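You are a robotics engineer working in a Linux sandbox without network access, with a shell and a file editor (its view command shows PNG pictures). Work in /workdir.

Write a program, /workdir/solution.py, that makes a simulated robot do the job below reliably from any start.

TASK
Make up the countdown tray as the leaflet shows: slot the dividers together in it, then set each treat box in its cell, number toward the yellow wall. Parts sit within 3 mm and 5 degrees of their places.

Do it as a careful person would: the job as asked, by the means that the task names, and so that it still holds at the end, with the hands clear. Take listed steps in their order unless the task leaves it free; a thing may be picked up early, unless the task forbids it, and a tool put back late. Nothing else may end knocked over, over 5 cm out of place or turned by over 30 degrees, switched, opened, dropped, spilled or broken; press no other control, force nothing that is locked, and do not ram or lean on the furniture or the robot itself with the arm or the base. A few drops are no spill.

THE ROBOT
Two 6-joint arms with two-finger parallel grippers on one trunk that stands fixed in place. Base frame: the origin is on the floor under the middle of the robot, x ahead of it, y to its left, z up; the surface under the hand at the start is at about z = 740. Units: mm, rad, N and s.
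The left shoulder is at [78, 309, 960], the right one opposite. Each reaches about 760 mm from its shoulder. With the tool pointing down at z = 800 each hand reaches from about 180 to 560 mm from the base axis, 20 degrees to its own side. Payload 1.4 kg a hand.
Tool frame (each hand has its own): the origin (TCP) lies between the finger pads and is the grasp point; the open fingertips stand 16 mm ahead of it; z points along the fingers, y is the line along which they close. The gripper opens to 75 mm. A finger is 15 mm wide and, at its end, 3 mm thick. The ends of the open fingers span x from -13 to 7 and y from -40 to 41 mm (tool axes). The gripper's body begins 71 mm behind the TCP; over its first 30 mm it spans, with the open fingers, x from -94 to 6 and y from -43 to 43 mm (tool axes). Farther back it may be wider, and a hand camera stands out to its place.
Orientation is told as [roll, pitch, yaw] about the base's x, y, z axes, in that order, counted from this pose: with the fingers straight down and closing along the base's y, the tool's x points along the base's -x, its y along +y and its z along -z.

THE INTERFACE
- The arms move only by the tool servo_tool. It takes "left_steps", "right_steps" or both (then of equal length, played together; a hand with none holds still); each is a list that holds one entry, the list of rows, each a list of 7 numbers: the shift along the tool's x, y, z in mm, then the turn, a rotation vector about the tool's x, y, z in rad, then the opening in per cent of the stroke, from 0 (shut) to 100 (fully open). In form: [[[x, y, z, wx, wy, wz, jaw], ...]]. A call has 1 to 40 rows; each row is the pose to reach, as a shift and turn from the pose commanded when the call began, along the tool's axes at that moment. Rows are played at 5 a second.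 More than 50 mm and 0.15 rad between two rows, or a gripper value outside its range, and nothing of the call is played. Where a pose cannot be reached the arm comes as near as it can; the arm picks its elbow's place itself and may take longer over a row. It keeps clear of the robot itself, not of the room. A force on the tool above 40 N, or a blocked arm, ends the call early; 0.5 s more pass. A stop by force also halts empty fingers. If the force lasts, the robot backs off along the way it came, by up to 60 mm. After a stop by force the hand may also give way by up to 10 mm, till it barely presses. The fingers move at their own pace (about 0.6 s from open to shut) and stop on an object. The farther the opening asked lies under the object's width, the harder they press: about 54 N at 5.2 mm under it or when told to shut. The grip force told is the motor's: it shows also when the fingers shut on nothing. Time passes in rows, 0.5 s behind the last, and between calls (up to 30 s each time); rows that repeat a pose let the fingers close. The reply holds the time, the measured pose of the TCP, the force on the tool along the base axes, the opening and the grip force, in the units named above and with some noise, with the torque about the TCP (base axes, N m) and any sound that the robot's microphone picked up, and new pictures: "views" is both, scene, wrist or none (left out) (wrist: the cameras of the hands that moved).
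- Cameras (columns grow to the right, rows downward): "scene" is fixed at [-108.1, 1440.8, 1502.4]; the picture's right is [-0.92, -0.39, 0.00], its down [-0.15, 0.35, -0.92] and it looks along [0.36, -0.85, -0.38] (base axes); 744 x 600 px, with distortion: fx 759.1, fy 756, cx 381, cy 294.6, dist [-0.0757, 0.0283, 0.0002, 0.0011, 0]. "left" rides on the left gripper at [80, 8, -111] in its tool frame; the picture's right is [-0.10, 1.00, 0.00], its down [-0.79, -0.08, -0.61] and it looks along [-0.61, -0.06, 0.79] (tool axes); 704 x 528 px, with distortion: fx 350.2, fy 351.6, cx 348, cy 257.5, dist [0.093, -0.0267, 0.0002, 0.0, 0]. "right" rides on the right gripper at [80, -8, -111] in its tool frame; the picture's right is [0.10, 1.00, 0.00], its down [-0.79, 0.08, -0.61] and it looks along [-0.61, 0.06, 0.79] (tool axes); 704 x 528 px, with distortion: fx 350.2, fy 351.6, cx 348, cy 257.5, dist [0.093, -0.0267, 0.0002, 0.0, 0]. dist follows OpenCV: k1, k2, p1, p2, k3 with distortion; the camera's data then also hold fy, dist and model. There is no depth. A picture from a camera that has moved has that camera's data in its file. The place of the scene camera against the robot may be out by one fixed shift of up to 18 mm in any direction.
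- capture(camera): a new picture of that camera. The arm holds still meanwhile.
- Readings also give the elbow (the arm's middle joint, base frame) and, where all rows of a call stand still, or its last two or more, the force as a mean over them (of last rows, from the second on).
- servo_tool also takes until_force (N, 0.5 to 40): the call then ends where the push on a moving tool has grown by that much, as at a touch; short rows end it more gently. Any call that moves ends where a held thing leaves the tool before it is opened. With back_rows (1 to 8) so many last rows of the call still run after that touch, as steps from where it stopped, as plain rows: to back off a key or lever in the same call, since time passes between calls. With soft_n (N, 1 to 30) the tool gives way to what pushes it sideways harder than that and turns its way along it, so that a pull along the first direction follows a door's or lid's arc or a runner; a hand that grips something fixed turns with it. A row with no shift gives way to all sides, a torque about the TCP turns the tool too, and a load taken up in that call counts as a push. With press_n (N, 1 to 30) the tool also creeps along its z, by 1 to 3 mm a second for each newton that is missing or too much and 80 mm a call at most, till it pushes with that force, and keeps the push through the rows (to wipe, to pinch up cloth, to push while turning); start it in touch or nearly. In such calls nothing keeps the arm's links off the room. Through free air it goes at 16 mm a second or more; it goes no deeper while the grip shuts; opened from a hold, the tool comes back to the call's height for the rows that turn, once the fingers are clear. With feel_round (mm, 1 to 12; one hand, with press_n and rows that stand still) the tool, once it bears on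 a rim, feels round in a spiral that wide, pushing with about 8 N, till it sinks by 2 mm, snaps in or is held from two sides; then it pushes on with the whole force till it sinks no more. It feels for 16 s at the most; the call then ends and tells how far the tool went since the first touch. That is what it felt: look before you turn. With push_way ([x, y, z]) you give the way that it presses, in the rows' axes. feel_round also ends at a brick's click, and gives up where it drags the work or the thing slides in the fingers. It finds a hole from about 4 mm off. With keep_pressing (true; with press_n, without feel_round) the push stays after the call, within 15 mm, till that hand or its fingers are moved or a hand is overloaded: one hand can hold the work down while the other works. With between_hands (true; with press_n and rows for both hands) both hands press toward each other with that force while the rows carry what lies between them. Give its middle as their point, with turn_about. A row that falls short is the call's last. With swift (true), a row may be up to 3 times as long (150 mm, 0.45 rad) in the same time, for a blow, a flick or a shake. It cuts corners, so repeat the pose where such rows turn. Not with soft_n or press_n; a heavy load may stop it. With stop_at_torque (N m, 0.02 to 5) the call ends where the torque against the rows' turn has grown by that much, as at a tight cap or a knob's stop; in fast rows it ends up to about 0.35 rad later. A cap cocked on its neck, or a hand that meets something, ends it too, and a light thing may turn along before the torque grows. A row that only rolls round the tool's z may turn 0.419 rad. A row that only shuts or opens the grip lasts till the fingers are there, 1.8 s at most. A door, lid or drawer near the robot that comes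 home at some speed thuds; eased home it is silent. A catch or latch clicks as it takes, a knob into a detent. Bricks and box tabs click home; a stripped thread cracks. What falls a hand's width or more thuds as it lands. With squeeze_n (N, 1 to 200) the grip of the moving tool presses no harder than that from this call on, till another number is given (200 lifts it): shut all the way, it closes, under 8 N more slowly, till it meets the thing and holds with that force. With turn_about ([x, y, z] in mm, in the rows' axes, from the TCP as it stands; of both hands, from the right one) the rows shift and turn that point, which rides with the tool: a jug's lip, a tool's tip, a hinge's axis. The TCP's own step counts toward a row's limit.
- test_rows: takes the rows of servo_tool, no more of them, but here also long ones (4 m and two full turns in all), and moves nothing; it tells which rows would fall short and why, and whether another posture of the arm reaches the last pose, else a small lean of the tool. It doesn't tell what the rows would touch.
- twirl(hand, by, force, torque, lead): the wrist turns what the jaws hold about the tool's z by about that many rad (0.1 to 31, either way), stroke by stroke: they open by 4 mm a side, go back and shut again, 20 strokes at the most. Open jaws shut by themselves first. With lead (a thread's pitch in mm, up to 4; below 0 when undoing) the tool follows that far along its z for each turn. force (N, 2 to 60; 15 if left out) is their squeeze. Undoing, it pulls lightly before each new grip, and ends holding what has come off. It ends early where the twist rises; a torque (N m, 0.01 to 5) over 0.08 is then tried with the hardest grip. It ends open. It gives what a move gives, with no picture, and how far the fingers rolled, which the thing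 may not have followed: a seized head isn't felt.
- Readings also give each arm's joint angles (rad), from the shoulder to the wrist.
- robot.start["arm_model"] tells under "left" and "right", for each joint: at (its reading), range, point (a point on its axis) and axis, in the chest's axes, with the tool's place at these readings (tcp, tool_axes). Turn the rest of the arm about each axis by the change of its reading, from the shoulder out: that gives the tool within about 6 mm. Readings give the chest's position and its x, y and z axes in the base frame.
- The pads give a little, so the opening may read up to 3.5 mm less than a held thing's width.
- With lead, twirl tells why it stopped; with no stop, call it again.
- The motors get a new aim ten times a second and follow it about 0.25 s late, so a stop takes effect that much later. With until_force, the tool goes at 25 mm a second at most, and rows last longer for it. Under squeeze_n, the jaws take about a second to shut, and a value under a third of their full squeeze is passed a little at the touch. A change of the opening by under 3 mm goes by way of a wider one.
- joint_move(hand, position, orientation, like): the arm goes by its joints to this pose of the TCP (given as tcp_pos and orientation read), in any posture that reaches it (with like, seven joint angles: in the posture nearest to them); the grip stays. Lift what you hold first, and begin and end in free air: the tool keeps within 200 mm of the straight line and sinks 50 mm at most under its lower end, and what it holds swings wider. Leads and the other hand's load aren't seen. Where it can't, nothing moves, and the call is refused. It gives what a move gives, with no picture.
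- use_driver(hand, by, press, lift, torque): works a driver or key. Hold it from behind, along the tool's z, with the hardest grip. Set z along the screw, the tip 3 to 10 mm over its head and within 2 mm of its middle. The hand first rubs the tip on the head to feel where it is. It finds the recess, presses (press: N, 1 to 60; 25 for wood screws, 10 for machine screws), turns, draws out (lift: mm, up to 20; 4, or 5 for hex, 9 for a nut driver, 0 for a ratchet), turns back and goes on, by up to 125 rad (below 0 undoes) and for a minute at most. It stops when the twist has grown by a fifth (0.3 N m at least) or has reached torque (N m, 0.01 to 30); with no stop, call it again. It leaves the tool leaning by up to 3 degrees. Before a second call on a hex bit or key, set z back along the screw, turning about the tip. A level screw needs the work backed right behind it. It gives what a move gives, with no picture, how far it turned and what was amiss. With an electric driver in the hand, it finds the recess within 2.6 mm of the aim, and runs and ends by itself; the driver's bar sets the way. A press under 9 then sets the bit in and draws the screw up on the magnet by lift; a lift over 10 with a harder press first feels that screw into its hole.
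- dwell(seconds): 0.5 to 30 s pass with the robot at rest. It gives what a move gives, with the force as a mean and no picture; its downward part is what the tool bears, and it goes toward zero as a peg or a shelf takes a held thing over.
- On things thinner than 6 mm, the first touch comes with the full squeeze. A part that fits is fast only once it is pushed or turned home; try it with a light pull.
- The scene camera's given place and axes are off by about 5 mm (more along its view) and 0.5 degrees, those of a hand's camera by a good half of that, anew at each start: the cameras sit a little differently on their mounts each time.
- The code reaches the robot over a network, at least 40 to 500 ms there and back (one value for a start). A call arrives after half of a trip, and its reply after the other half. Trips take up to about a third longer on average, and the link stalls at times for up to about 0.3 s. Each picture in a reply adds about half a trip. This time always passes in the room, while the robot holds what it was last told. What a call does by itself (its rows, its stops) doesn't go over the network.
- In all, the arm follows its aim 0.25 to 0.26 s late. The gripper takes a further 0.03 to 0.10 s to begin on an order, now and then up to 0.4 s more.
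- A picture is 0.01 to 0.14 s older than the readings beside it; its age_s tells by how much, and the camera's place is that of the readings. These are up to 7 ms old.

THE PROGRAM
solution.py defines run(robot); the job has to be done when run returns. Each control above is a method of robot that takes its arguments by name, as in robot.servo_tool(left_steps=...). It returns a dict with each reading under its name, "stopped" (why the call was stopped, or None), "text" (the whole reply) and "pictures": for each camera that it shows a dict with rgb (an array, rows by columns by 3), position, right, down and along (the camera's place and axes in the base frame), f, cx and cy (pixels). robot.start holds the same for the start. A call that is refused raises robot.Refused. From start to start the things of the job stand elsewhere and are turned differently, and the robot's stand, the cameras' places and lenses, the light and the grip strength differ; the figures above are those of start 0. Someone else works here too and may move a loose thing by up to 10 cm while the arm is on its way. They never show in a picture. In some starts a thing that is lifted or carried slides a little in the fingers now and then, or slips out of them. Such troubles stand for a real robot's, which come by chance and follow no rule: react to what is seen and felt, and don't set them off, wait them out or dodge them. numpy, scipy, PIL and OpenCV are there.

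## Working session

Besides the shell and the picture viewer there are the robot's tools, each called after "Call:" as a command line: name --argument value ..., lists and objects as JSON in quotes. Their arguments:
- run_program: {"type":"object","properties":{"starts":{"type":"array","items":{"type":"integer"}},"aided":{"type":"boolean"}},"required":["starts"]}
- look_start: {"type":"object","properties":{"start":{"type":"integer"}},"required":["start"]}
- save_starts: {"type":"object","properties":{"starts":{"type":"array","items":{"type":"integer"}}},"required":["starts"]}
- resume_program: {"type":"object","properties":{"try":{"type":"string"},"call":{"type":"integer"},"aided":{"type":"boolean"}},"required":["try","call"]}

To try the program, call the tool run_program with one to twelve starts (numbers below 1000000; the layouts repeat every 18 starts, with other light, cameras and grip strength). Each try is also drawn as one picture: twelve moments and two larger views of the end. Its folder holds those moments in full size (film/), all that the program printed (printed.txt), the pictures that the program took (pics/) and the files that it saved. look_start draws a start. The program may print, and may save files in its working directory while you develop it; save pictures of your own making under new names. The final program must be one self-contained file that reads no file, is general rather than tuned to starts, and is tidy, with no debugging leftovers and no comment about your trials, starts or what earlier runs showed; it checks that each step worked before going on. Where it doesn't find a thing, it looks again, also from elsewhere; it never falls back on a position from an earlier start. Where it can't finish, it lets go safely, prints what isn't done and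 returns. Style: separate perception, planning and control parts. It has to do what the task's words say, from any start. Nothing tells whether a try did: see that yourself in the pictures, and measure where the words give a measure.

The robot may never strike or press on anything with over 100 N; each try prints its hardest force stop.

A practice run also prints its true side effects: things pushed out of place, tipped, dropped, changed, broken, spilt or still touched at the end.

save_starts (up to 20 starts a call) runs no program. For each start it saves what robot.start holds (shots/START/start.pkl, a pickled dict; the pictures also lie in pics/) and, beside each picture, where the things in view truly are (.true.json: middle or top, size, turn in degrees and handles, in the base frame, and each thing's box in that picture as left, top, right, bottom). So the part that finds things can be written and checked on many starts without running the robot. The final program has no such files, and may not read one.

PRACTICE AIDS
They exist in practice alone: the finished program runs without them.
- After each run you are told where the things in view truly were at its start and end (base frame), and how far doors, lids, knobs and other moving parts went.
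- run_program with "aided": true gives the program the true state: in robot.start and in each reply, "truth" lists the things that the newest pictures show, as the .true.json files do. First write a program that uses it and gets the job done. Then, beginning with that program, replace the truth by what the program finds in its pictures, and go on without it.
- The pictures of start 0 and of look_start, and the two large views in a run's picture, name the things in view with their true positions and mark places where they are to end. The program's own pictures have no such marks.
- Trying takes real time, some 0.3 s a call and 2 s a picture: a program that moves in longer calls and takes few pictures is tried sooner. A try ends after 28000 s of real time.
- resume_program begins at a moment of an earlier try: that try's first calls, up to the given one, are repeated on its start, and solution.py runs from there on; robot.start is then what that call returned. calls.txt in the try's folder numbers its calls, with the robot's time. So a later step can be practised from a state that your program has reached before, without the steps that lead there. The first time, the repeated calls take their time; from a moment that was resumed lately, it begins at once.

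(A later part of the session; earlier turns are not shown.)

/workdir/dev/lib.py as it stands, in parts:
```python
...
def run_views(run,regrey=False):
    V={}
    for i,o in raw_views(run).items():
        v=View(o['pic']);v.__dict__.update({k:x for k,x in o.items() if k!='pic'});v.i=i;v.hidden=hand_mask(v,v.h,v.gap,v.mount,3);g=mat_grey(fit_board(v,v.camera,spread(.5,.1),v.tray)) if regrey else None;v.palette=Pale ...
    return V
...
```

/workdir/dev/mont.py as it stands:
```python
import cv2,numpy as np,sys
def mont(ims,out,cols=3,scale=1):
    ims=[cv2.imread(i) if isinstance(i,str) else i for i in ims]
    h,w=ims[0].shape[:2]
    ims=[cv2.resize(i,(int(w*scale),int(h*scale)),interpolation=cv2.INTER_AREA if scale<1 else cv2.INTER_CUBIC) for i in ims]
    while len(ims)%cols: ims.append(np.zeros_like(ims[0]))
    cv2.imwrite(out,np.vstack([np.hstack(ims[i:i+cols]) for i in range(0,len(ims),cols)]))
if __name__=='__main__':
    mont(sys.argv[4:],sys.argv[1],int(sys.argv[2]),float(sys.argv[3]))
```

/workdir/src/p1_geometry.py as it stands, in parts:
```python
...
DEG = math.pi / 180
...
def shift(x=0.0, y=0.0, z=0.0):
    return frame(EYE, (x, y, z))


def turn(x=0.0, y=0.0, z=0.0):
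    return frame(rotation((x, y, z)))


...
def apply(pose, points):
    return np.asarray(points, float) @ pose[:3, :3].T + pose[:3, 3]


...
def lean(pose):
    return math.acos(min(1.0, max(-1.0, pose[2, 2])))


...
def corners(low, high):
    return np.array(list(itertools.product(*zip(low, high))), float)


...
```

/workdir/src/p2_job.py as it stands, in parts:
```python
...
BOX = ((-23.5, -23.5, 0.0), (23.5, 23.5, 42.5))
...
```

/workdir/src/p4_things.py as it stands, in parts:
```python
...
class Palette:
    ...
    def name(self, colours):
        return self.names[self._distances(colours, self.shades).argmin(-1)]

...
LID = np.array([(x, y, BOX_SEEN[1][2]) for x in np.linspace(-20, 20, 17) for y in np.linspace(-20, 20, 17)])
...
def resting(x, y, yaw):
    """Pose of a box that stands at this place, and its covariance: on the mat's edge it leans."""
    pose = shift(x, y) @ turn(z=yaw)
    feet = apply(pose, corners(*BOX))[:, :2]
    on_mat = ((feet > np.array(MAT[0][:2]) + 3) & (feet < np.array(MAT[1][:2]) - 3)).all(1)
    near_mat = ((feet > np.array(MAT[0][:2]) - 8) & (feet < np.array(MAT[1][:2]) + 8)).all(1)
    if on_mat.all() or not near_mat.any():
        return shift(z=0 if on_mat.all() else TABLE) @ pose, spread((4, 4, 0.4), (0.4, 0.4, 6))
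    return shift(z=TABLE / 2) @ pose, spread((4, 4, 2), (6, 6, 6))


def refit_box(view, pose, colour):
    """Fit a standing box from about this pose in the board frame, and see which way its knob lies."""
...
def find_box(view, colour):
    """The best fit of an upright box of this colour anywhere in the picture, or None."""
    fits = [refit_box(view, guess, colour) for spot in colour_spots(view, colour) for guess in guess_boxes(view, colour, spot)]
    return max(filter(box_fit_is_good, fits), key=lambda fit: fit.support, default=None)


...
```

```bash
cd /workdir && head -c 2500 runs/009_start56/printed.txt; grep -n -A12 " yellow treat box$" runs/009_start56/debug.txt | head -50 | cut -c1-200; cat dev/pic.py
```

```text
[18 t23] black divider
[31 t68]    missed
[40 t90]    missed
[48 t110]    missed
[56 t130]    missed
[65 t152]    missed
[80 t186]    divider 141 145 [-80.54   0.1    0.74  80.46   0.22   0.73]
[80 t186] black divider
[97 t229]    divider 151 151 [-80.53   0.03   0.42  80.47   0.11   0.18]
[97 t229] purple divider
[112 t269]    missed
[120 t288]    missed
[133 t318]    divider 139 139 [-80.6   -0.05  -0.09  80.4   -0.28   0.38]
[133 t318] purple divider
[147 t353]    missed
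[158 t376]    divider 149 149 [-80.58  -0.01  -0.23  80.42  -0.19   0.17]
[158 t376] green treat box
[172 t413] white treat box
[186 t452] orange treat box
[202 t494] red treat box
[216 t526] yellow treat box
The yellow treat box: it is not where it was seen.
[219 t534] SETBACK it is not where it was seen
[219 t534] yellow treat box
[219 t534] SEARCH yellow treat box [-121.83  366.37   -3.1 ]
[221 t539]    found [-125.64  369.94   -5.95] False
The yellow treat box: it is not where it was seen.
[223 t545] SETBACK it is not where it was seen
[223 t545] yellow treat box
[223 t545] SEARCH yellow treat box [-125.64  369.94   -5.95]
[225 t550]    found [-125.45  369.84   -5.97] False
The yellow treat box: it is not where it was seen.
[227 t555] SETBACK it is not where it was seen
[227 t555] yellow treat box
[227 t555] SEARCH yellow treat box [-125.45  369.84   -5.97]
[229 t560]    found [-125.44  369.79   -5.96] False
The yellow treat box: it is not where it was seen.
[231 t566] SETBACK it is not where it was seen
[231 t566] yellow treat box
[231 t566] SEARCH yellow treat box [-125.44  369.79   -5.96]
[233 t571]    found [-125.42  369.71   -5.96] False
The yellow treat box: it is not where it was seen.
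[235 t576] SETBACK it is not where it was seen
[235 t576] yellow treat box
[235 t576] SEARCH yellow treat box [-125.42  369.71   -5.96]
[237 t582]    found [-125.51  369.88   -5.93] False
The yellow treat box: it is not where it was seen.
[239 t587] SETBACK it is not where it was seen
[239 t587] yellow treat box
[239 t587] SEARCH yellow treat box [-125.51  369.88   -5.93]
[241 t592]    found [-125.5   369.74   -5.94] False
The yellow treat box: it is not where it was seen.
[243 t597] SETBACK it is not where it was seen
[243 t597] purple treat box
[269 t667] black treat box
[284 t705] pink treat box
[308 t770] teal treat box
[325 t806] yellow treat box
[325 t806] SEARCH yellow treat box [-125.5   369.74   -5.94]
[328 t814]    found [-125.37  369.82   -6.01] False
The yellow treat box: it is not 239: 216 yellow treat box
240- 216   plan left 2.0 pitch 32 False
241- 219    look False 56 tray 0 0 [4.35 6.52] -0.90
242- 219    box shown 1.00 sup 0.39 col 1.00 knob 0.34 lead 1.09 [ 4.88 -0.52 -2.02  0.8  -9.44  4.23]
243- 219 SETBACK it is not where it was seen
244: 219 yellow treat box
245- 219 SEARCH yellow treat box [-121.83  366.37   -3.1 ]
246- 221    look True 648 tray 114 114 [3.98 6.39] -0.77
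247- 221    found [-125.64  369.94   -5.95] False
248- 221   plan left 2.1 pitch 32 False
249- 223    look False 48 tray 0 0 [3.98 6.39] -0.77
250- 223    box shown 1.00 sup 0.40 col 1.00 knob 0.33 lead 0.76 [-1.22 -1.14 -0.05  0.13  0.01 -0.09]
251- 223 SETBACK it is not where it was seen
252: 223 yellow treat box
253- 223 SEARCH yellow treat box [-125.64  369.94   -5.95]
254- 225    look True 624 tray 112 113 [3.86 6.31] -0.67
255- 225    found [-125.45  369.84   -5.97] False
256- 225   plan left 2.1 pitch 32 False
257- 227    look False 53 tray 0 0 [3.86 6.31] -0.67
258- 227    box shown 1.00 sup 0.39 col 1.00 knob 0.33 lead 0.82 [-0.75 -0.74  0.01  0.16 -0.   -0.54]
259- 227 SETBACK it is not where it was seen
260: 227 yellow treat box
261- 227 SEARCH yellow treat box [-125.45  369.84   -5.97]
262- 229    look True 630 tray 108 108 [3.87 6.28] -0.65
263- 229    found [-125.44  369.79   -5.96] False
264- 229   plan left 2.1 pitch 32 False
265- 231    look False 49 tray 0 0 [3.87 6.28] -0.65
266- 231    box shown 1.00 sup 0.37 col 1.00 knob 0.34 lead 0.75 [-0.64 -1.1  -0.    0.08 -0.01 -0.8 ]
267- 231 SETBACK it is not where it was seen
268: 231 yellow treat box
269- 231 SEARCH yellow treat box [-125.44  369.79   -5.96]
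270- 233    look True 624 tray 109 110 [3.9  6.24] -0.59
271- 233    found [-125.42  369.71   -5.96] False
272- 233   plan left 2.1 pitch 32 False
273- 235    look False 52 tray 0 0 [3.9  6.24] -0.59
274- 235    box shown 1.00 sup 0.38 col 1.00 knob 0.42 lead 1.01 [ 0.16 -1.66  0.01  0.14  0.03  2.63]
275- 235 SETBACK it is not where it was seen
276: 235 yellow treat box
277- 235 SEARCH yellow treat box [-125.42  369.71   -5.96]
278- 237    look True 629 tray 111 114 [3.93 6.28] -0.53
279- 237    found [-125.51  369.88   -5.93] False
280- 237   plan left 2.1 pitch 32 False
281- 239    look False 48 tray 0 0 [3.93 6.28] -0.53
282- 239    box shown 1.00 sup 0.39 col 1.00 knob 0.32 lead 0.80 [-0.57 -1.09 -0.03  0.11 -0.01 -0.73]
283- 239 SETBACK it is not where it was seen
284: 239 yellow treat box
285- 239 SEARCH yellow treat box [-125.51  369.88   -5.93]
286- 241    look True 629 tray 113 114 [4.   6.26] -0.56
287- 241    found [-125.5   369.74   -5.94] False
288- 241   plan left 2.1 pitch 32 False
import pickle,sys,cv2,numpy as np
sys.path.insert(0,'/workdir/dev')
from mont import mont
import glob
L=pickle.load(open(glob.glob('/workdir/runs/%s*'%sys.argv[1])[0]+'/log.pkl','rb'))
cols=int(sys.argv[2]);sc=float(sys.argv[3]);crop=eval(sys.argv[4]);ims=[]
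for i in map(int,sys.argv[5:]):
    im=list(L[i][2]['pictures'].values())[0]['rgb'][...,::-1].copy()
    im=(255*(im/255.)**0.8).astype(np.uint8)
    if crop: im=im[crop[1]:crop[3],crop[0]:crop[2]].copy()
    cv2.putText(im,str(i),(3,14),0,.5,(0,0,255),1);ims.append(im)
mont(ims,'/workdir/pics/a.png',cols,sc)
```

```bash
cd /workdir && sed -i "s#^cols=int#L=L[0] if isinstance(L,tuple) else L\ncols=int#" dev/pic.py && python dev/pic.py 009_start56 2 1 None 219 221 && sed -n 1,110p runs/009_start56/debug.txt | cut -c1-170
```

```text
   5    look True 878 tray 0 0 [0. 0.] 0.00
   7    look True 450 tray 140 144 [0.01 0.07] -0.04
   9    look True 402 tray 0 0 [0.01 0.07] -0.04
  14    look True 438 tray 0 0 [0.01 0.07] -0.04
  16    look True 327 tray 131 134 [0.19 0.37] -0.01
  18    look True 357 tray 0 0 [0.19 0.37] -0.01
  18 green treat box (array([ -67.74, -227.67,   -0.08]), -207, 0, '1.26')
  18 white treat box (array([-30.09, 427.24,  -6.02]), 77, 0, '1.26')
  18 orange treat box (array([  48.31, -515.68,   -6.  ]), -161, 0, '1.38')
  18 red treat box (array([ 130.66, -238.94,   -0.06]), -32, 0, '1.13')
  18 yellow treat box (array([-121.83,  366.37,   -3.1 ]), 40, 10, '0.99')
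  18 purple treat box (array([ 159.67, -420.15,   -2.13]), 76, 1, '0.85')
  18 black treat box (array([ -68.95, -330.21,   -0.09]), -30, 0, '1.33')
  18 pink treat box (array([145.97, 370.79,  -3.03]), 84, 8, '1.93')
  18 teal treat box (array([  11.83, -143.14,   -0.01]), -57, 0, '1.06')
  18 black divider
  18   plan left 3.4 pitch 38
  20    look True 268 tray 146 162 [-0.07  0.38] -0.13
  20    rack 130 138 [  0.2  125.33  -0.02]
  21       approach [ 0.13 -0.18  1.38]
  22    gap 2.1
  23    look True 169 tray 120 138 [-0.14  0.4 ] -0.14
  23    rack 58 61 [  0.12 125.27   0.01]
  23    gripped [-0.23 -0.15 -1.69 -0.33  0.23 -0.11]
  26    look True 309 tray 230 234 [-0.06  0.39] 0.04
  26    held 65 66 [ 0.01  0.01 -0.18 -0.02 -0.03  0.02]
  27       settle 1.14 [-0.72  0.59 -0.95] [-0.15 -0.64  0.02 -1.42 -0.48 -0.09]
  28       settle 0.25 [-0.02 -0.02  0.54] [-0.22 -1.    1.29 -2.57 -0.77 -0.43]
  28       feet [-79.54  -0.16  32.14  80.87   0.08  45.9 ]
  29       feet [-78.24  -0.43  19.45  82.18  -0.66  33.2 ]
  30       feet [-81.62  -0.39  19.79  78.92  -0.5   31.95]
  31       feet [-81.31   0.89  24.12  79.66   1.08  27.33]
  31    missed
  33    look True 343 tray 228 231 [0.48 1.75] 0.02
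  33    held 59 59 [-0.    0.01 -0.16 -0.02 -0.11  0.02]
  34       settle 1.03 [-0.82  0.1  -1.71] [-0.42 -0.63 -0.58 -1.34 -1.27 -0.57]
  35       settle 0.91 [ 0.37 -0.51  1.97] [-0.51 -0.38  0.35 -2.   -1.17 -0.66]
  36       settle 1.42 [ 1.27 -0.2   0.27] [-0.47 -1.64  3.06 -3.17 -1.41 -0.35]
  37       settle 1.49 [-0.73  0.52 -3.7 ] [-0.35 -1.57 -0.02 -0.51 -1.19 -0.47]
  37       feet [-80.01  -0.85  27.79  80.37  -0.7   41.87]
  38       feet [-79.74  -0.65  18.72  80.63  -0.86  32.97]
  39       feet [-81.36   0.18  20.05  79.2    0.17  32.07]
  40       feet [-80.56   0.46  23.58  80.41  -0.01  26.63]
  40    missed
  42    look True 338 tray 228 232 [1.31 2.82] -0.19
  42    held 59 60 [ 0.03  0.01 -0.08 -0.02 -0.08  0.02]
  43       settle 0.79 [0.3  0.04 2.4 ] [-0.23 -2.    2.81 -3.06 -1.22 -0.71]
  44       settle 0.40 [-0.11 -0.13  0.69] [-0.13 -1.01  1.14 -1.85 -0.63 -0.72]
  44       feet [-79.25   0.66  31.98  81.09   0.56  46.58]
  45       feet [-79.09   0.34  21.31  81.28   0.64  35.56]
  46       feet [-81.65   1.27  20.72  78.87   1.46  33.09]
  47       feet [-81.96   0.25  18.95  78.57   0.27  31.29]
  48       feet [-81.07   1.23  23.53  79.89   1.12  26.92]
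  48    missed
  50    look True 328 tray 220 224 [2.32 3.64] -0.54
  50    held 65 65 [ 0.03  0.01 -0.13 -0.01 -0.12  0.02]
  51       settle 2.46 [-1.77  0.21 -4.32] [-0.27 -0.64 -2.81  0.75 -1.05 -0.5 ]
  52       settle 0.93 [-0.47 -0.31 -0.61] [-0.41 -1.22 -2.1  -0.03 -0.88  0.25]
  53       settle 0.57 [-0.48 -0.03  0.9 ] [-0.58 -0.13 -3.47  0.44 -1.26  0.05]
  53       feet [-79.51  -1.19  32.48  80.9   -1.12  46.3 ]
  54       feet [-78.7   -0.39  20.61  81.66  -0.45  34.92]
  55       feet [-81.15  -0.66  20.47  79.37  -0.62  32.87]
  56       feet [-80.12   1.14  24.21  80.85   1.14  27.38]
  56    missed
  58    look True 342 tray 208 211 [2.75 4.33] -0.71
  58    held 60 60 [ 0.01  0.01 -0.12 -0.01 -0.16  0.02]
  59       settle 1.71 [1.29 0.37 1.16] [-0.31 -0.13 -2.78  0.66 -1.11 -0.35]
  60       settle 1.67 [-0.99  0.7  -3.21] [-0.12 -0.18 -5.16  2.12 -0.66  0.04]
  61       settle 1.03 [-0.4  -0.91  0.45] [-0.52 -0.04 -5.05  2.14 -0.95 -0.77]
  62       settle 0.65 [-0.4  -0.01  1.06] [-0.64  0.04 -4.22  0.81 -1.14 -0.33]
  62       feet [-79.54   1.01  32.66  80.87   0.71  46.43]
  63       feet [-79.26   1.    22.04  81.12   1.14  36.11]
  64       feet [-81.68   1.73  23.58  78.88   1.54  35.44]
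  65       feet [-81.74   2.36  25.23  79.24   2.74  27.78]
  65    missed
  67    look True 349 tray 221 223 [4.02 5.43] -1.09
  67    held 63 68 [ 0.02  0.01 -0.1  -0.02 -0.16  0.02]
  68       settle 0.90 [ 0.3  -0.53  1.91] [-0.75 -0.51 -1.63 -1.18 -1.08 -0.05]
  69       settle 2.66 [2.08 0.36 3.69] [-0.44 -0.65  1.42 -2.89 -1.4  -0.02]
  70       settle 1.59 [-1.31 -0.01 -1.87] [-0.69  0.57 -2.36 -0.48 -1.73 -0.72]
  71       settle 0.65 [ 0.18 -0.42  1.1 ] [-0.86  1.89 -4.24  1.04 -1.97 -0.74]
  71       feet [-79.06  -0.93  32.56  81.31  -1.07  46.7 ]
  72       feet [-78.78  -1.45  19.57  81.57  -1.75  34.  ]
  73       feet [-80.56  -0.45  18.87  79.95  -0.29  31.42]
  74       feet [-81.    -0.49  21.6   79.53  -0.83  33.82]
  75       feet [-81.98  -0.67  17.02  79.01  -0.82  18.8 ]
  76       feet [-81.03   0.25   0.03  79.97   0.5   -0.12]
  80    look True 216 tray 247 252 [3.86 6.77] -0.96
  80    divider 141 145 [-80.54   0.1    0.74  80.46   0.22   0.73]
  80 black divider
  80   plan left 1.6 pitch 20
  82    look True 604 tray 186 190 [4.06 6.5 ] -1.01
  82    rack 132 138 [ -0.03 209.11   0.  ]
  83       approach [ 0.63 -0.2   1.86]
  84    gap 2.1
  85    look True 513 tray 110 125 [3.72 6.4 ] -0.95
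  85    rack 73 75 [  0.24 209.03   0.01]
  85    gripped [-0.5  -0.05 -1.74 -0.15  0.3  -0.01]
  88    look True 335 tray 252 275 [3.97 6.78] -1.01
  88    held 77 79 [-0.09  0.    0.24  0.01 -0.06  0.02]
  89       settle 0.50 [ 0.25 -0.25 -0.52] [-0.76  1.7  -2.9   0.01 -1.41 -0.53]
  89       feet [-79.22   0.25  30.92  81.16   0.4   45.1 ]
  90       feet [-79.28   0.28  21.45  81.09  -0.05  35.65]
  91       feet [-80.45   0.24  19.61  80.03   0.13  32.53]
  92       feet [-81.08   0.27  20.16  79.91  -0.32  21.89]
  93       feet [-80.12   0.55  -2.01  80.88   0.44  -1.73]
  97    look True 298 tray 124 145 [4.35 7.24] -1.01
  97    divider 151 151 [-80.53   0.03   0.42  80.47   0.11   0.18]
  97 purple divider
  97   plan left 1.8 pitch 28
```

View /workdir/pics/a.png

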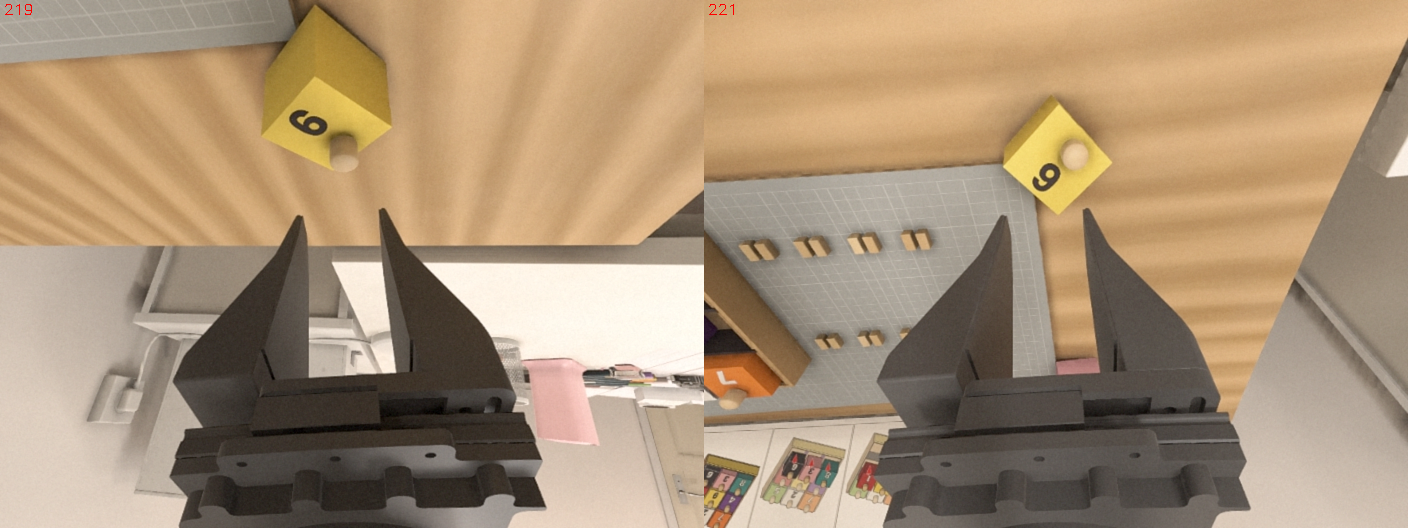

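```bash
cd /workdir && python - <<'E'
p='/workdir/src/p4_things.py';s=open(p).read()
s=s.replace("""    feet = apply(pose, corners(*BOX))[:, :2]
    on_mat""","""    feet = apply(pose, LID * BOX[1][0] / LID[:, 0].max())[:, :2]
    on_mat""")
open(p,'w').write(s)
E
cat > dev/t30.py <<'E'
exec(open('/workdir/dev/lib.py').read())
V=run_views('009_start56')
for i in (219,221,223,227):
    v=V[i];f=refit_box(v,shift(-125.5,369.8,-6)@turn(z=130*DEG),'yellow');print(i,v.grey,v.level,f.place[:3,3],lean(f.place)/DEG,f.support,f.colour,f.knob)
    f=find_box(v,'yellow');print('  ',f and (f.place[:3,3],lean(f.place)/DEG,f.support))
E
python dev/t30.py
cat > dev/t31.py <<'E'
import re,glob,numpy as np,sys
np.set_printoptions(precision=1,suppress=True,linewidth=220)
for f in sorted(sum([glob.glob('/workdir/runs/%s*/%s'%(r,'printed.txt' if r=='008' else 'debug.txt')) for r in sys.argv[1:]],[])):
    L=open(f).read().split('\n');cur=[];name='';print(f)
    for l in L:
        m=re.search(r'(black|purple) divider( t|$)',l)
        if m: name=m.group(1)
        if 'settle' in l: cur=[]
        m=re.search(r'feet \[(.*)\]',l)
        if m: cur.append(np.array(m.group(1).split(),float))
        if cur and re.search('MISSED|missed|SEATED|  divider \d',l):
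            miss='iss' in l.lower();c=cur if miss else cur[:-1]
            if len(c)>=4: print(' ',name[:3],'MISS' if miss else 'ok  ','start y',c[0][[1,4]],'dip',c[1][:3],'wall',c[-2][[0,1,4,2,5]],'low',c[-1][[0,1,4,2,5]],len(c)-3)
            else: print(' ',name,'MISS near',c)
            cur=[]
E
python dev/t31.py 008 009 2>/dev/null
```

```text
219 [163.81 155.23 141.71] 475.0 [-123.71  367.24   -3.09] 8.465356328015742 1.2826086956521738 1.0 0.96942556
   (array([-123.71,  367.24,   -3.09]), 8.459860633354808, 1.2065217391304348)
221 [153.81 146.05 133.86] 453.0 [-123.15  366.31   -3.08] 9.013942670979876 1.173913043478261 1.0 0.69955134
   (array([-123.15,  366.31,   -3.1 ]), 9.004871281175692, 1.1195652173913044)
223 [177.5  168.55 154.47] 516.0 [-122.97  366.48   -2.86] 8.642977062910148 1.3695652173913044 1.0 0.9728323
   (array([-122.97,  366.49,   -2.88]), 8.649064473672185, 1.2826086956521738)
227 [157.62 149.68 136.96] 458.0 [-123.34  366.65   -2.95] 8.599704215085467 1.3478260869565217 1.0 0.9444827
   (array([-123.34,  366.65,   -2.95]), 8.600553958764298, 1.2608695652173914)
/workdir/runs/008_start38/printed.txt
  bla MISS start y [-0.3 -0.5] dip [-78.3   0.4  22.8] wall [-80.5   0.3   0.2  20.4  22.9] low [-78.1   0.5  -0.1   3.8   6.9] 4
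  black MISS near [array([-79.7,  -0.6,  30.8,  80.7,  -0.9,  44.6]), array([-79.4,   3.5,  26.8,  80.9,   3.3,  42. ])]
  black MISS near [array([-80. ,   1.1,  30.1,  80.4,   0.9,  44.1]), array([-77.8,   2.7,  27. ,  82.5,   2.7,  41.9])]
  black MISS near [array([-80. ,  -1.1,  28.4,  80.4,  -0.6,  42.5]), array([-78.5,   0.8,  26. ,  81.8,   0.7,  41.7])]
  black MISS near [array([-79.4,   0.1,  31.6,  81. ,  -0. ,  45.8]), array([-78.7,   2.3,  26.2,  81.5,   2.4,  41.5])]
  bla MISS start y [1.6 1. ] dip [-76.7   1.7  20.5] wall [-77.7   2.1   1.2  23.1  37.5] low [-77.6   3.8   3.1  28.3  34.9] 3
  bla MISS start y [-2.3 -2.5] dip [-79.2  -0.4  22.4] wall [-80.1  -0.5  -0.9  20.3  23.1] low [-78.9  -0.1  -0.5   4.9   7. ] 4
  black MISS near [array([-79.7,   0. ,  31. ,  80.7,   0.4,  44.3]), array([-79.5,   1.4,  26.6,  80.8,   1.7,  41.5])]
/workdir/runs/008_start39/printed.txt
  bla MISS start y [-0.3 -0.1] dip [-78.4  -2.9  21.5] wall [-78.6  -1.5  -0.6  18.9  32.7] low [-79.3  -2.   -1.5  23.8  27.6] 3
  bla ok   start y [-0.1 -0.1] dip [-78.8  -0.2  21.8] wall [-81.1   0.5   0.4  20.8  33.1] low [-80.8  -0.1   0.2  20.3  22.4] 1
  bla ok   start y [-0.2 -0.2] dip [-77.7   1.2  20.2] wall [-80.5   0.7   0.5  22.9  35.2] low [-81.4   0.9   0.9  22.   23.8] 3
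  pur MISS start y [-0.9 -0.7] dip [-78.3   0.1  22.5] wall [-80.4   0.2   0.3  21.5  34.2] low [-79.4  -0.5  -0.3  23.5  26.7] 1
  pur MISS start y [-0.2 -0.4] dip [-77.5  -1.2  21.9] wall [-80.8   0.1   0.3  20.2  32.3] low [-79.   -1.6  -1.6  25.9  29.2] 2
  pur ok   start y [-0.3  0.1] dip [-77.3   0.8  18.2] wall [-80.6   0.4   0.9  20.9  33.6] low [-80.3  -0.1  -0.1  21.9  23.9] 3
  pur MISS start y [0.5 0.6] dip [-77.6  -0.4  21.6] wall [-81.   -0.6  -0.6  23.   36.1] low [-80.7  -0.4  -0.6  22.8  25.4] 1
  pur ok   start y [-0.2  0.3] dip [-79.8  -0.1  19.7] wall [-81.1  -1.1  -1.3  18.1  31.4] low [-81.2  -0.6  -0.9  19.7  22.2] 3
/workdir/runs/008_start41/printed.txt
  bla ok   start y [0.8 0.9] dip [-78.5  -1.   19.4] wall [-81.2   0.1   0.1  21.2  33. ] low [-81.7   0.2   0.3  20.6  22.3] 1
  bla MISS start y [ 0.1 -0.2] dip [-79.2   0.2  21.1] wall [-80.5  -0.3  -0.5  18.7  31.1] low [-81.8   0.3   0.7  22.8  26. ] 1
  bla ok   start y [-0.2 -0.1] dip [-79.   -0.8  19.8] wall [-81.3  -0.   -0.1  21.1  33.2] low [-81.9   0.2   0.   20.4  22.8] 3
  pur ok   start y [-0.1  0.3] dip [-79.9   0.1  18.5] wall [-80.5  -0.    0.1  19.7  32.4] low [-80.8   0.    0.2  20.   22.5] 2
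  pur ok   start y [-0.4 -0.3] dip [-80.7   0.3  18.1] wall [-80.6   0.    0.1  18.2  31.8] low [-81.1   0.2  -0.3  19.1  21.4] 1
/workdir/runs/008_start43/printed.txt
  bla ok   start y [-1.6 -1.3] dip [-79.2   0.5  20.5] wall [-81.1   0.1  -0.1  18.6  31.9] low [-81.9  -0.    0.1  16.6  18.8] 1
  bla ok   start y [-0.1 -0.2] dip [-80.   -0.7  19.6] wall [-81.2   0.6   0.5  20.9  33.5] low [-80.8   0.3   0.1  19.9  21.8] 1
  pur ok   start y [-0.4 -0. ] dip [-77.7  -0.5  22.6] wall [-80.8  -0.1  -0.3  21.9  34.9] low [-81.2  -1.   -1.   19.6  22.5] 1
  pur MISS start y [1.1 1.5] dip [-78.7   1.   19.8] wall [-80.6   0.2  -0.2  18.3  30.3] low [-79.4  -0.2  -0.8  23.5  26.6] 1
  pur ok   start y [-1. -1.] dip [-79.4   0.4  22.1] wall [-81.5  -0.1  -0.1  18.6  31.2] low [-81.5   0.3   0.   19.2  21. ] 1
/workdir/runs/008_start48/printed.txt
  bla ok   start y [-0.4 -0.4] dip [-79.4   0.1  20.9] wall [-81.    0.4   0.4  21.9  34.8] low [-82.3   0.6   0.9  20.1  22.5] 1
  bla ok   start y [1.  0.5] dip [-79.8  -0.8  20.5] wall [-80.5  -0.4  -0.6  19.8  32.2] low [-81.7  -0.3  -0.1  19.1  20.6] 1
  pur ok   start y [0.8 0.5] dip [-77.9  -0.5  21.8] wall [-80.6  -0.2  -0.2  20.7  33.7] low [-81.    0.1   0.1  20.   21.8] 1
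  pur ok   start y [1.6 1.6] dip [-80.1   0.4  19.7] wall [-80.8  -0.1  -0.3  18.6  32. ] low [-80.9   0.5   0.8  20.1  22.4] 1
/workdir/runs/008_start51/printed.txt
  bla ok   start y [-0.5 -0.2] dip [-79.7  -0.1  18.8] wall [-80.8  -0.4  -0.5  20.   32.4] low [-80.6  -0.4  -0.7  20.7  22.6] 1
  bla MISS start y [-0.7 -0.6] dip [-77.5   1.2  20.3] wall [-78.3   0.5  -0.   21.   34.5] low [-78.5   1.9   1.   23.5  27.2] 3
  bla ok   start y [0.  0.2] dip [-79.2   0.1  21.2] wall [-80.5   0.4  -0.3  21.4  33.9] low [-80.6   1.    0.6  21.5  23.7] 1
  pur ok   start y [0.1 0.2] dip [-79.4   0.1  19.4] wall [-80.6  -0.1  -0.4  18.9  32.2] low [-81.6  -0.5  -1.1  19.   21.1] 1
  pur ok   start y [0.3 0.2] dip [-79.8   0.   20.2] wall [-80.7  -0.5  -0.3  20.1  33.5] low [-80.7  -0.8  -1.1  21.6  24.1] 1
/workdir/runs/009_start56/debug.txt
  bla MISS start y [-0.2  0.1] dip [-78.2  -0.4  19.4] wall [-81.6  -0.4  -0.5  19.8  31.9] low [-81.3   0.9   1.1  24.1  27.3] 1
  bla MISS start y [-0.8 -0.7] dip [-79.7  -0.7  18.7] wall [-81.4   0.2   0.2  20.1  32.1] low [-80.6   0.5  -0.   23.6  26.6] 1
  bla MISS start y [0.7 0.6] dip [-79.1   0.3  21.3] wall [-82.    0.2   0.3  18.9  31.3] low [-81.1   1.2   1.1  23.5  26.9] 2
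  bla MISS start y [-1.2 -1.1] dip [-78.7  -0.4  20.6] wall [-81.2  -0.7  -0.6  20.5  32.9] low [-80.1   1.1   1.1  24.2  27.4] 1
  bla MISS start y [1.  0.7] dip [-79.3   1.   22. ] wall [-81.7   1.7   1.5  23.6  35.4] low [-81.7   2.4   2.7  25.2  27.8] 1
  bla ok   start y [-0.9 -1.1] dip [-78.8  -1.4  19.6] wall [-81.   -0.5  -0.8  21.6  33.8] low [-82.   -0.7  -0.8  17.   18.8] 2
  bla ok   start y [0.2 0.4] dip [-79.3   0.3  21.4] wall [-80.5   0.2   0.1  19.6  32.5] low [-81.1   0.3  -0.3  20.2  21.9] 1
  pur MISS start y [ 0.  -0.3] dip [-79.4   0.1  20.4] wall [-80.4   0.1  -0.1  19.8  32.5] low [-78.5  -0.8  -0.7  24.5  28.7] 3
  pur MISS start y [ 0.1 -0.1] dip [-79.7  -0.4  21. ] wall [-80.9  -0.    0.3  19.1  31.6] low [-80.5  -1.1  -1.4  25.6  28.1] 3
  pur ok   start y [0.7 0.5] dip [-79.6   0.7  19.7] wall [-80.5   0.6   0.4  17.9  30.8] low [-80.9   0.9   1.1  19.9  22.3] 1
  pur MISS start y [ 0.  -0.3] dip [-80.5  -0.5  17.6] wall [-80.2   0.1  -0.2  18.7  31.4] low [-79.2  -0.1   0.1  24.1  27.6] 3
  pur ok   start y [0.2 0.3] dip [-79.3  -0.2  21.3] wall [-80.6  -0.1  -0.   17.1  30.2] low [-81.5  -0.9  -1.4  20.6  22.5] 1
/workdir/runs/009_start66/debug.txt
  bla ok   start y [0.4 0.4] dip [-79.8  -0.8  18.2] wall [-81.    0.3  -0.   21.   33.7] low [-82.1  -0.   -0.   17.6  19.8] 2
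  black MISS near [array([-79.4,   0.1,  31.2,  81. ,  -0.2,  45.4]), array([-78.2,   2.6,  24.2,  82.2,   1.8,  38.8])]
  bla MISS start y [-0.1 -0.1] dip [-78.2   1.   20.5] wall [-77.5   1.3   0.5  19.4  33.7] low [-78.5   2.2   2.1  23.6  26.9] 3
  bla MISS start y [1.3 1.4] dip [-76.8   1.9  21.3] wall [-78.5   3.    2.5  19.2  33.2] low [-79.9   3.7   4.   23.8  27.1] 3
  bla ok   start y [-1.1 -1.2] dip [-77.5  -0.4  21.7] wall [-81.1  -0.3  -0.5  19.5  32.2] low [-81.2  -0.1  -0.1  22.3  24.3] 2
  pur ok   start y [ 0.1 -0.1] dip [-79.1   0.1  20.6] wall [-80.5  -0.3  -0.1  19.5  32.1] low [-80.5   0.5   0.6  17.6  19.8] 2
  pur MISS start y [-0.8 -0.4] dip [-77.5  -0.2  22.5] wall [-78.1  -0.8  -0.8  19.3  33.6] low [-78.3  -0.8  -0.5  24.5  28.8] 3
  pur ok   start y [-0.5 -0. ] dip [-78.9   0.4  20.8] wall [-80.9  -0.   -0.2  21.4  34.2] low [-81.    0.   -0.1  20.5  23.6] 1
```

```bash
cd /workdir && sed -n '/143 white treat box/,/178 orange/p' runs/009_start66/debug.txt | cut -c1-190; python - <<'E'
import pickle
L,V=pickle.load(open('/workdir/runs/009_start66/log.pkl','rb'))
print(L[148][2]['text']);import numpy as np;np.set_printoptions(precision=2,suppress=True);print(np.array(L[148][1]['left_steps'][0]))
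E
python dev/pic.py 009_start66 2 .8 None 145 154 156 158
```

```text
 143 white treat box
 143   plan left 2.0 pitch 32 False
 145    look True 655 tray 26 26 [-0.36  2.86] -0.39
 145    box shown 0.96 sup 1.22 col 1.00 knob 0.88 lead 1.46 [-0.78 -0.09  0.17 -0.38  0.53  1.13]
 146       approach [-0.18  0.2   0.27]
 147    gap 13.3
 148    CALL stopped in row 7 (left hand): the held thing left the tool; the commanded pose is now the measured one []
 149 SETBACK the left arm stopped short: stopped in row 7 (left hand): the held thing left the tool; the commanded pose is now the measured one
 149 white treat box
 152 SEARCH white treat box [120.05 293.97   0.  ]
 154    look True 734 tray 3 3 [-0.36  2.86] -0.39
 154    found [155.71 364.97  -2.16] False
 154   plan left 2.2 pitch 32 False
 156    look True 302 tray 0 0 [-0.36  2.86] -0.39
 156    box shown 0.97 sup 0.00 col 0.00 knob -0.08 lead 0.07 [ -0.08   0.08  -0.83   0.26   8.33 -89.15]
 156 MOVED white treat box [ 43.17  86.22   0.5    3.2    6.98 -46.89]
 156   plan left 4.5 pitch 48 [-158.04 -170.  ]
 158    look False 0 tray 0 0 [-0.36  2.86] -0.39
 158    box shown 1.00 sup 1.11 col 1.00 knob 0.95 lead 2.28 [-0.28 -0.2  -0.33  0.01 -0.04 -0.03]
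 159       approach [ 0.62 -0.46 -0.72]
 160    gap 13.0
 162    look True 206 tray 0 0 [-0.36  2.86] -0.39
 163    set down [1.04 1.04 1.32 1.32 1.01 1.01 1.28 1.28]
 165   plan left 1.7 pitch 24 False
 167    look False 82 tray 0 0 [-0.36  2.86] -0.39
 167    box shown 1.00 sup 1.09 col 1.00 knob 0.94 lead 1.44 [ 4.34  1.48 -0.13 -0.11 -0.29 -0.43]
 168       approach [ 2.21 -0.71  1.7 ]
 169       approach [-0.4   0.97  0.13]
 170    gap 13.2
 172    look True 675 tray 105 129 [-0.27  2.78] -0.49
 172    held 90 92 [ 1.53  0.14 -0.74  0.41  0.1   0.93]
 173       box [-0.49 -0.04 22.81 -0.08 -0.05  0.04]
 174       box [ 1.1   0.26  0.4  -0.07 -0.16  0.04]
 175       approach [ 0.15 -1.04  0.12]
 178    look True 779 tray 138 158 [-0.28  2.8 ] -0.56
 178    seated white shown 1.00 sup 1.19 col 1.00 knob 0.81 [-0.31 -0.13  0.19 -0.02 -0.05  0.02]
 178 orange treat box
t: 369.1
left_tcp_pos: [607.5, 339.5, 886.1]
left_orientation: [-0.101, -0.653, -0.31]
left_ft_force: [-6.9, 0.2, 0.2]
left_wrist_torque: [-0.08, -0.1, 0.03]
left_finger_gap: 0.0
left_finger_force: 37.6
left_joint angles: [-0.154, 0.791, 0.0, 1.175, 0.618, 1.203, -0.393]
left_elbow: [265.1, 332.2, 1146.0]
right_tcp_pos: [211.7, -426.3, 1029.9]
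right_orientation: [0.0, -0.061, -0.703]
right_ft_force: [0.8, 0.3, -0.2]
right_wrist_torque: [-0.04, -0.02, -0.02]
right_finger_gap: 75.0
right_finger_force: 0.1
right_joint angles: [-0.695, -0.154, 0.0, 1.758, 1.475, 1.571, 0.009]
right_elbow: [44.0, -287.0, 1220.9]
left joints allow a turn about the tool's z of: [1.571, -2.443]
chest position: [-0.1, -0.2, 960.0]
chest axes: [[1.0, -0.0002, 0.0], [0.0002, 1.0, -0.0002], [0.0, 0.0002, 1.0]]
stopped in row 7 (left hand): the held thing left the tool; the commanded pose is now the measured one
[[ -24.16   -1.43  -28.19   -0.     -0.      0.      0.  ]
 [ -45.83   -6.22  -58.26   -0.     -0.      0.      0.  ]
 [ -45.83   -6.22  -58.26   -0.     -0.      0.      0.  ]
 [ -52.82  -42.81  -48.47   -0.05   -0.     -0.05    0.  ]
 [ -59.96  -79.22  -38.67   -0.1    -0.     -0.11    0.  ]
 [ -67.16 -115.56  -28.85   -0.14    0.     -0.17    0.  ]
 [ -74.39 -151.85  -19.03   -0.19    0.     -0.23    0.  ]
 [ -81.62 -188.12   -9.19   -0.24    0.01   -0.29    0.  ]
 [ -88.85 -224.37    0.64   -0.28    0.01   -0.35    0.  ]
 [ -96.08 -260.6    10.47   -0.33    0.02   -0.41    0.  ]
 [-103.31 -296.83   20.28   -0.38    0.03   -0.47    0.  ]
 [-110.57 -333.05   30.06   -0.42    0.04   -0.53    0.  ]
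 [-117.89 -369.27   39.8    -0.47    0.05   -0.59    0.  ]
 [-117.89 -369.27   39.8    -0.47    0.05   -0.59    0.  ]
 [-107.84 -368.     52.61   -0.47    0.05   -0.59    0.  ]
 [-104.49 -373.3    55.8    -0.48    0.06   -0.59    0.  ]
 [-110.7  -363.36   49.74   -0.46    0.04   -0.6     0.  ]
 [-105.33 -371.97   55.01   -0.47    0.05   -0.59    0.  ]
 [-109.89 -364.69   50.57   -0.46    0.04   -0.6     0.  ]
 [-106.17 -370.65   54.21   -0.47    0.05   -0.59    0.  ]
 [-109.07 -366.02   51.39   -0.46    0.04   -0.6     0.  ]
 [-107.01 -369.33   53.41   -0.47    0.05   -0.59    0.  ]
 [-108.25 -367.34   52.2    -0.47    0.04   -0.6     0.  ]
 [-107.84 -368.     52.61   -0.47    0.05   -0.59    0.  ]]
```

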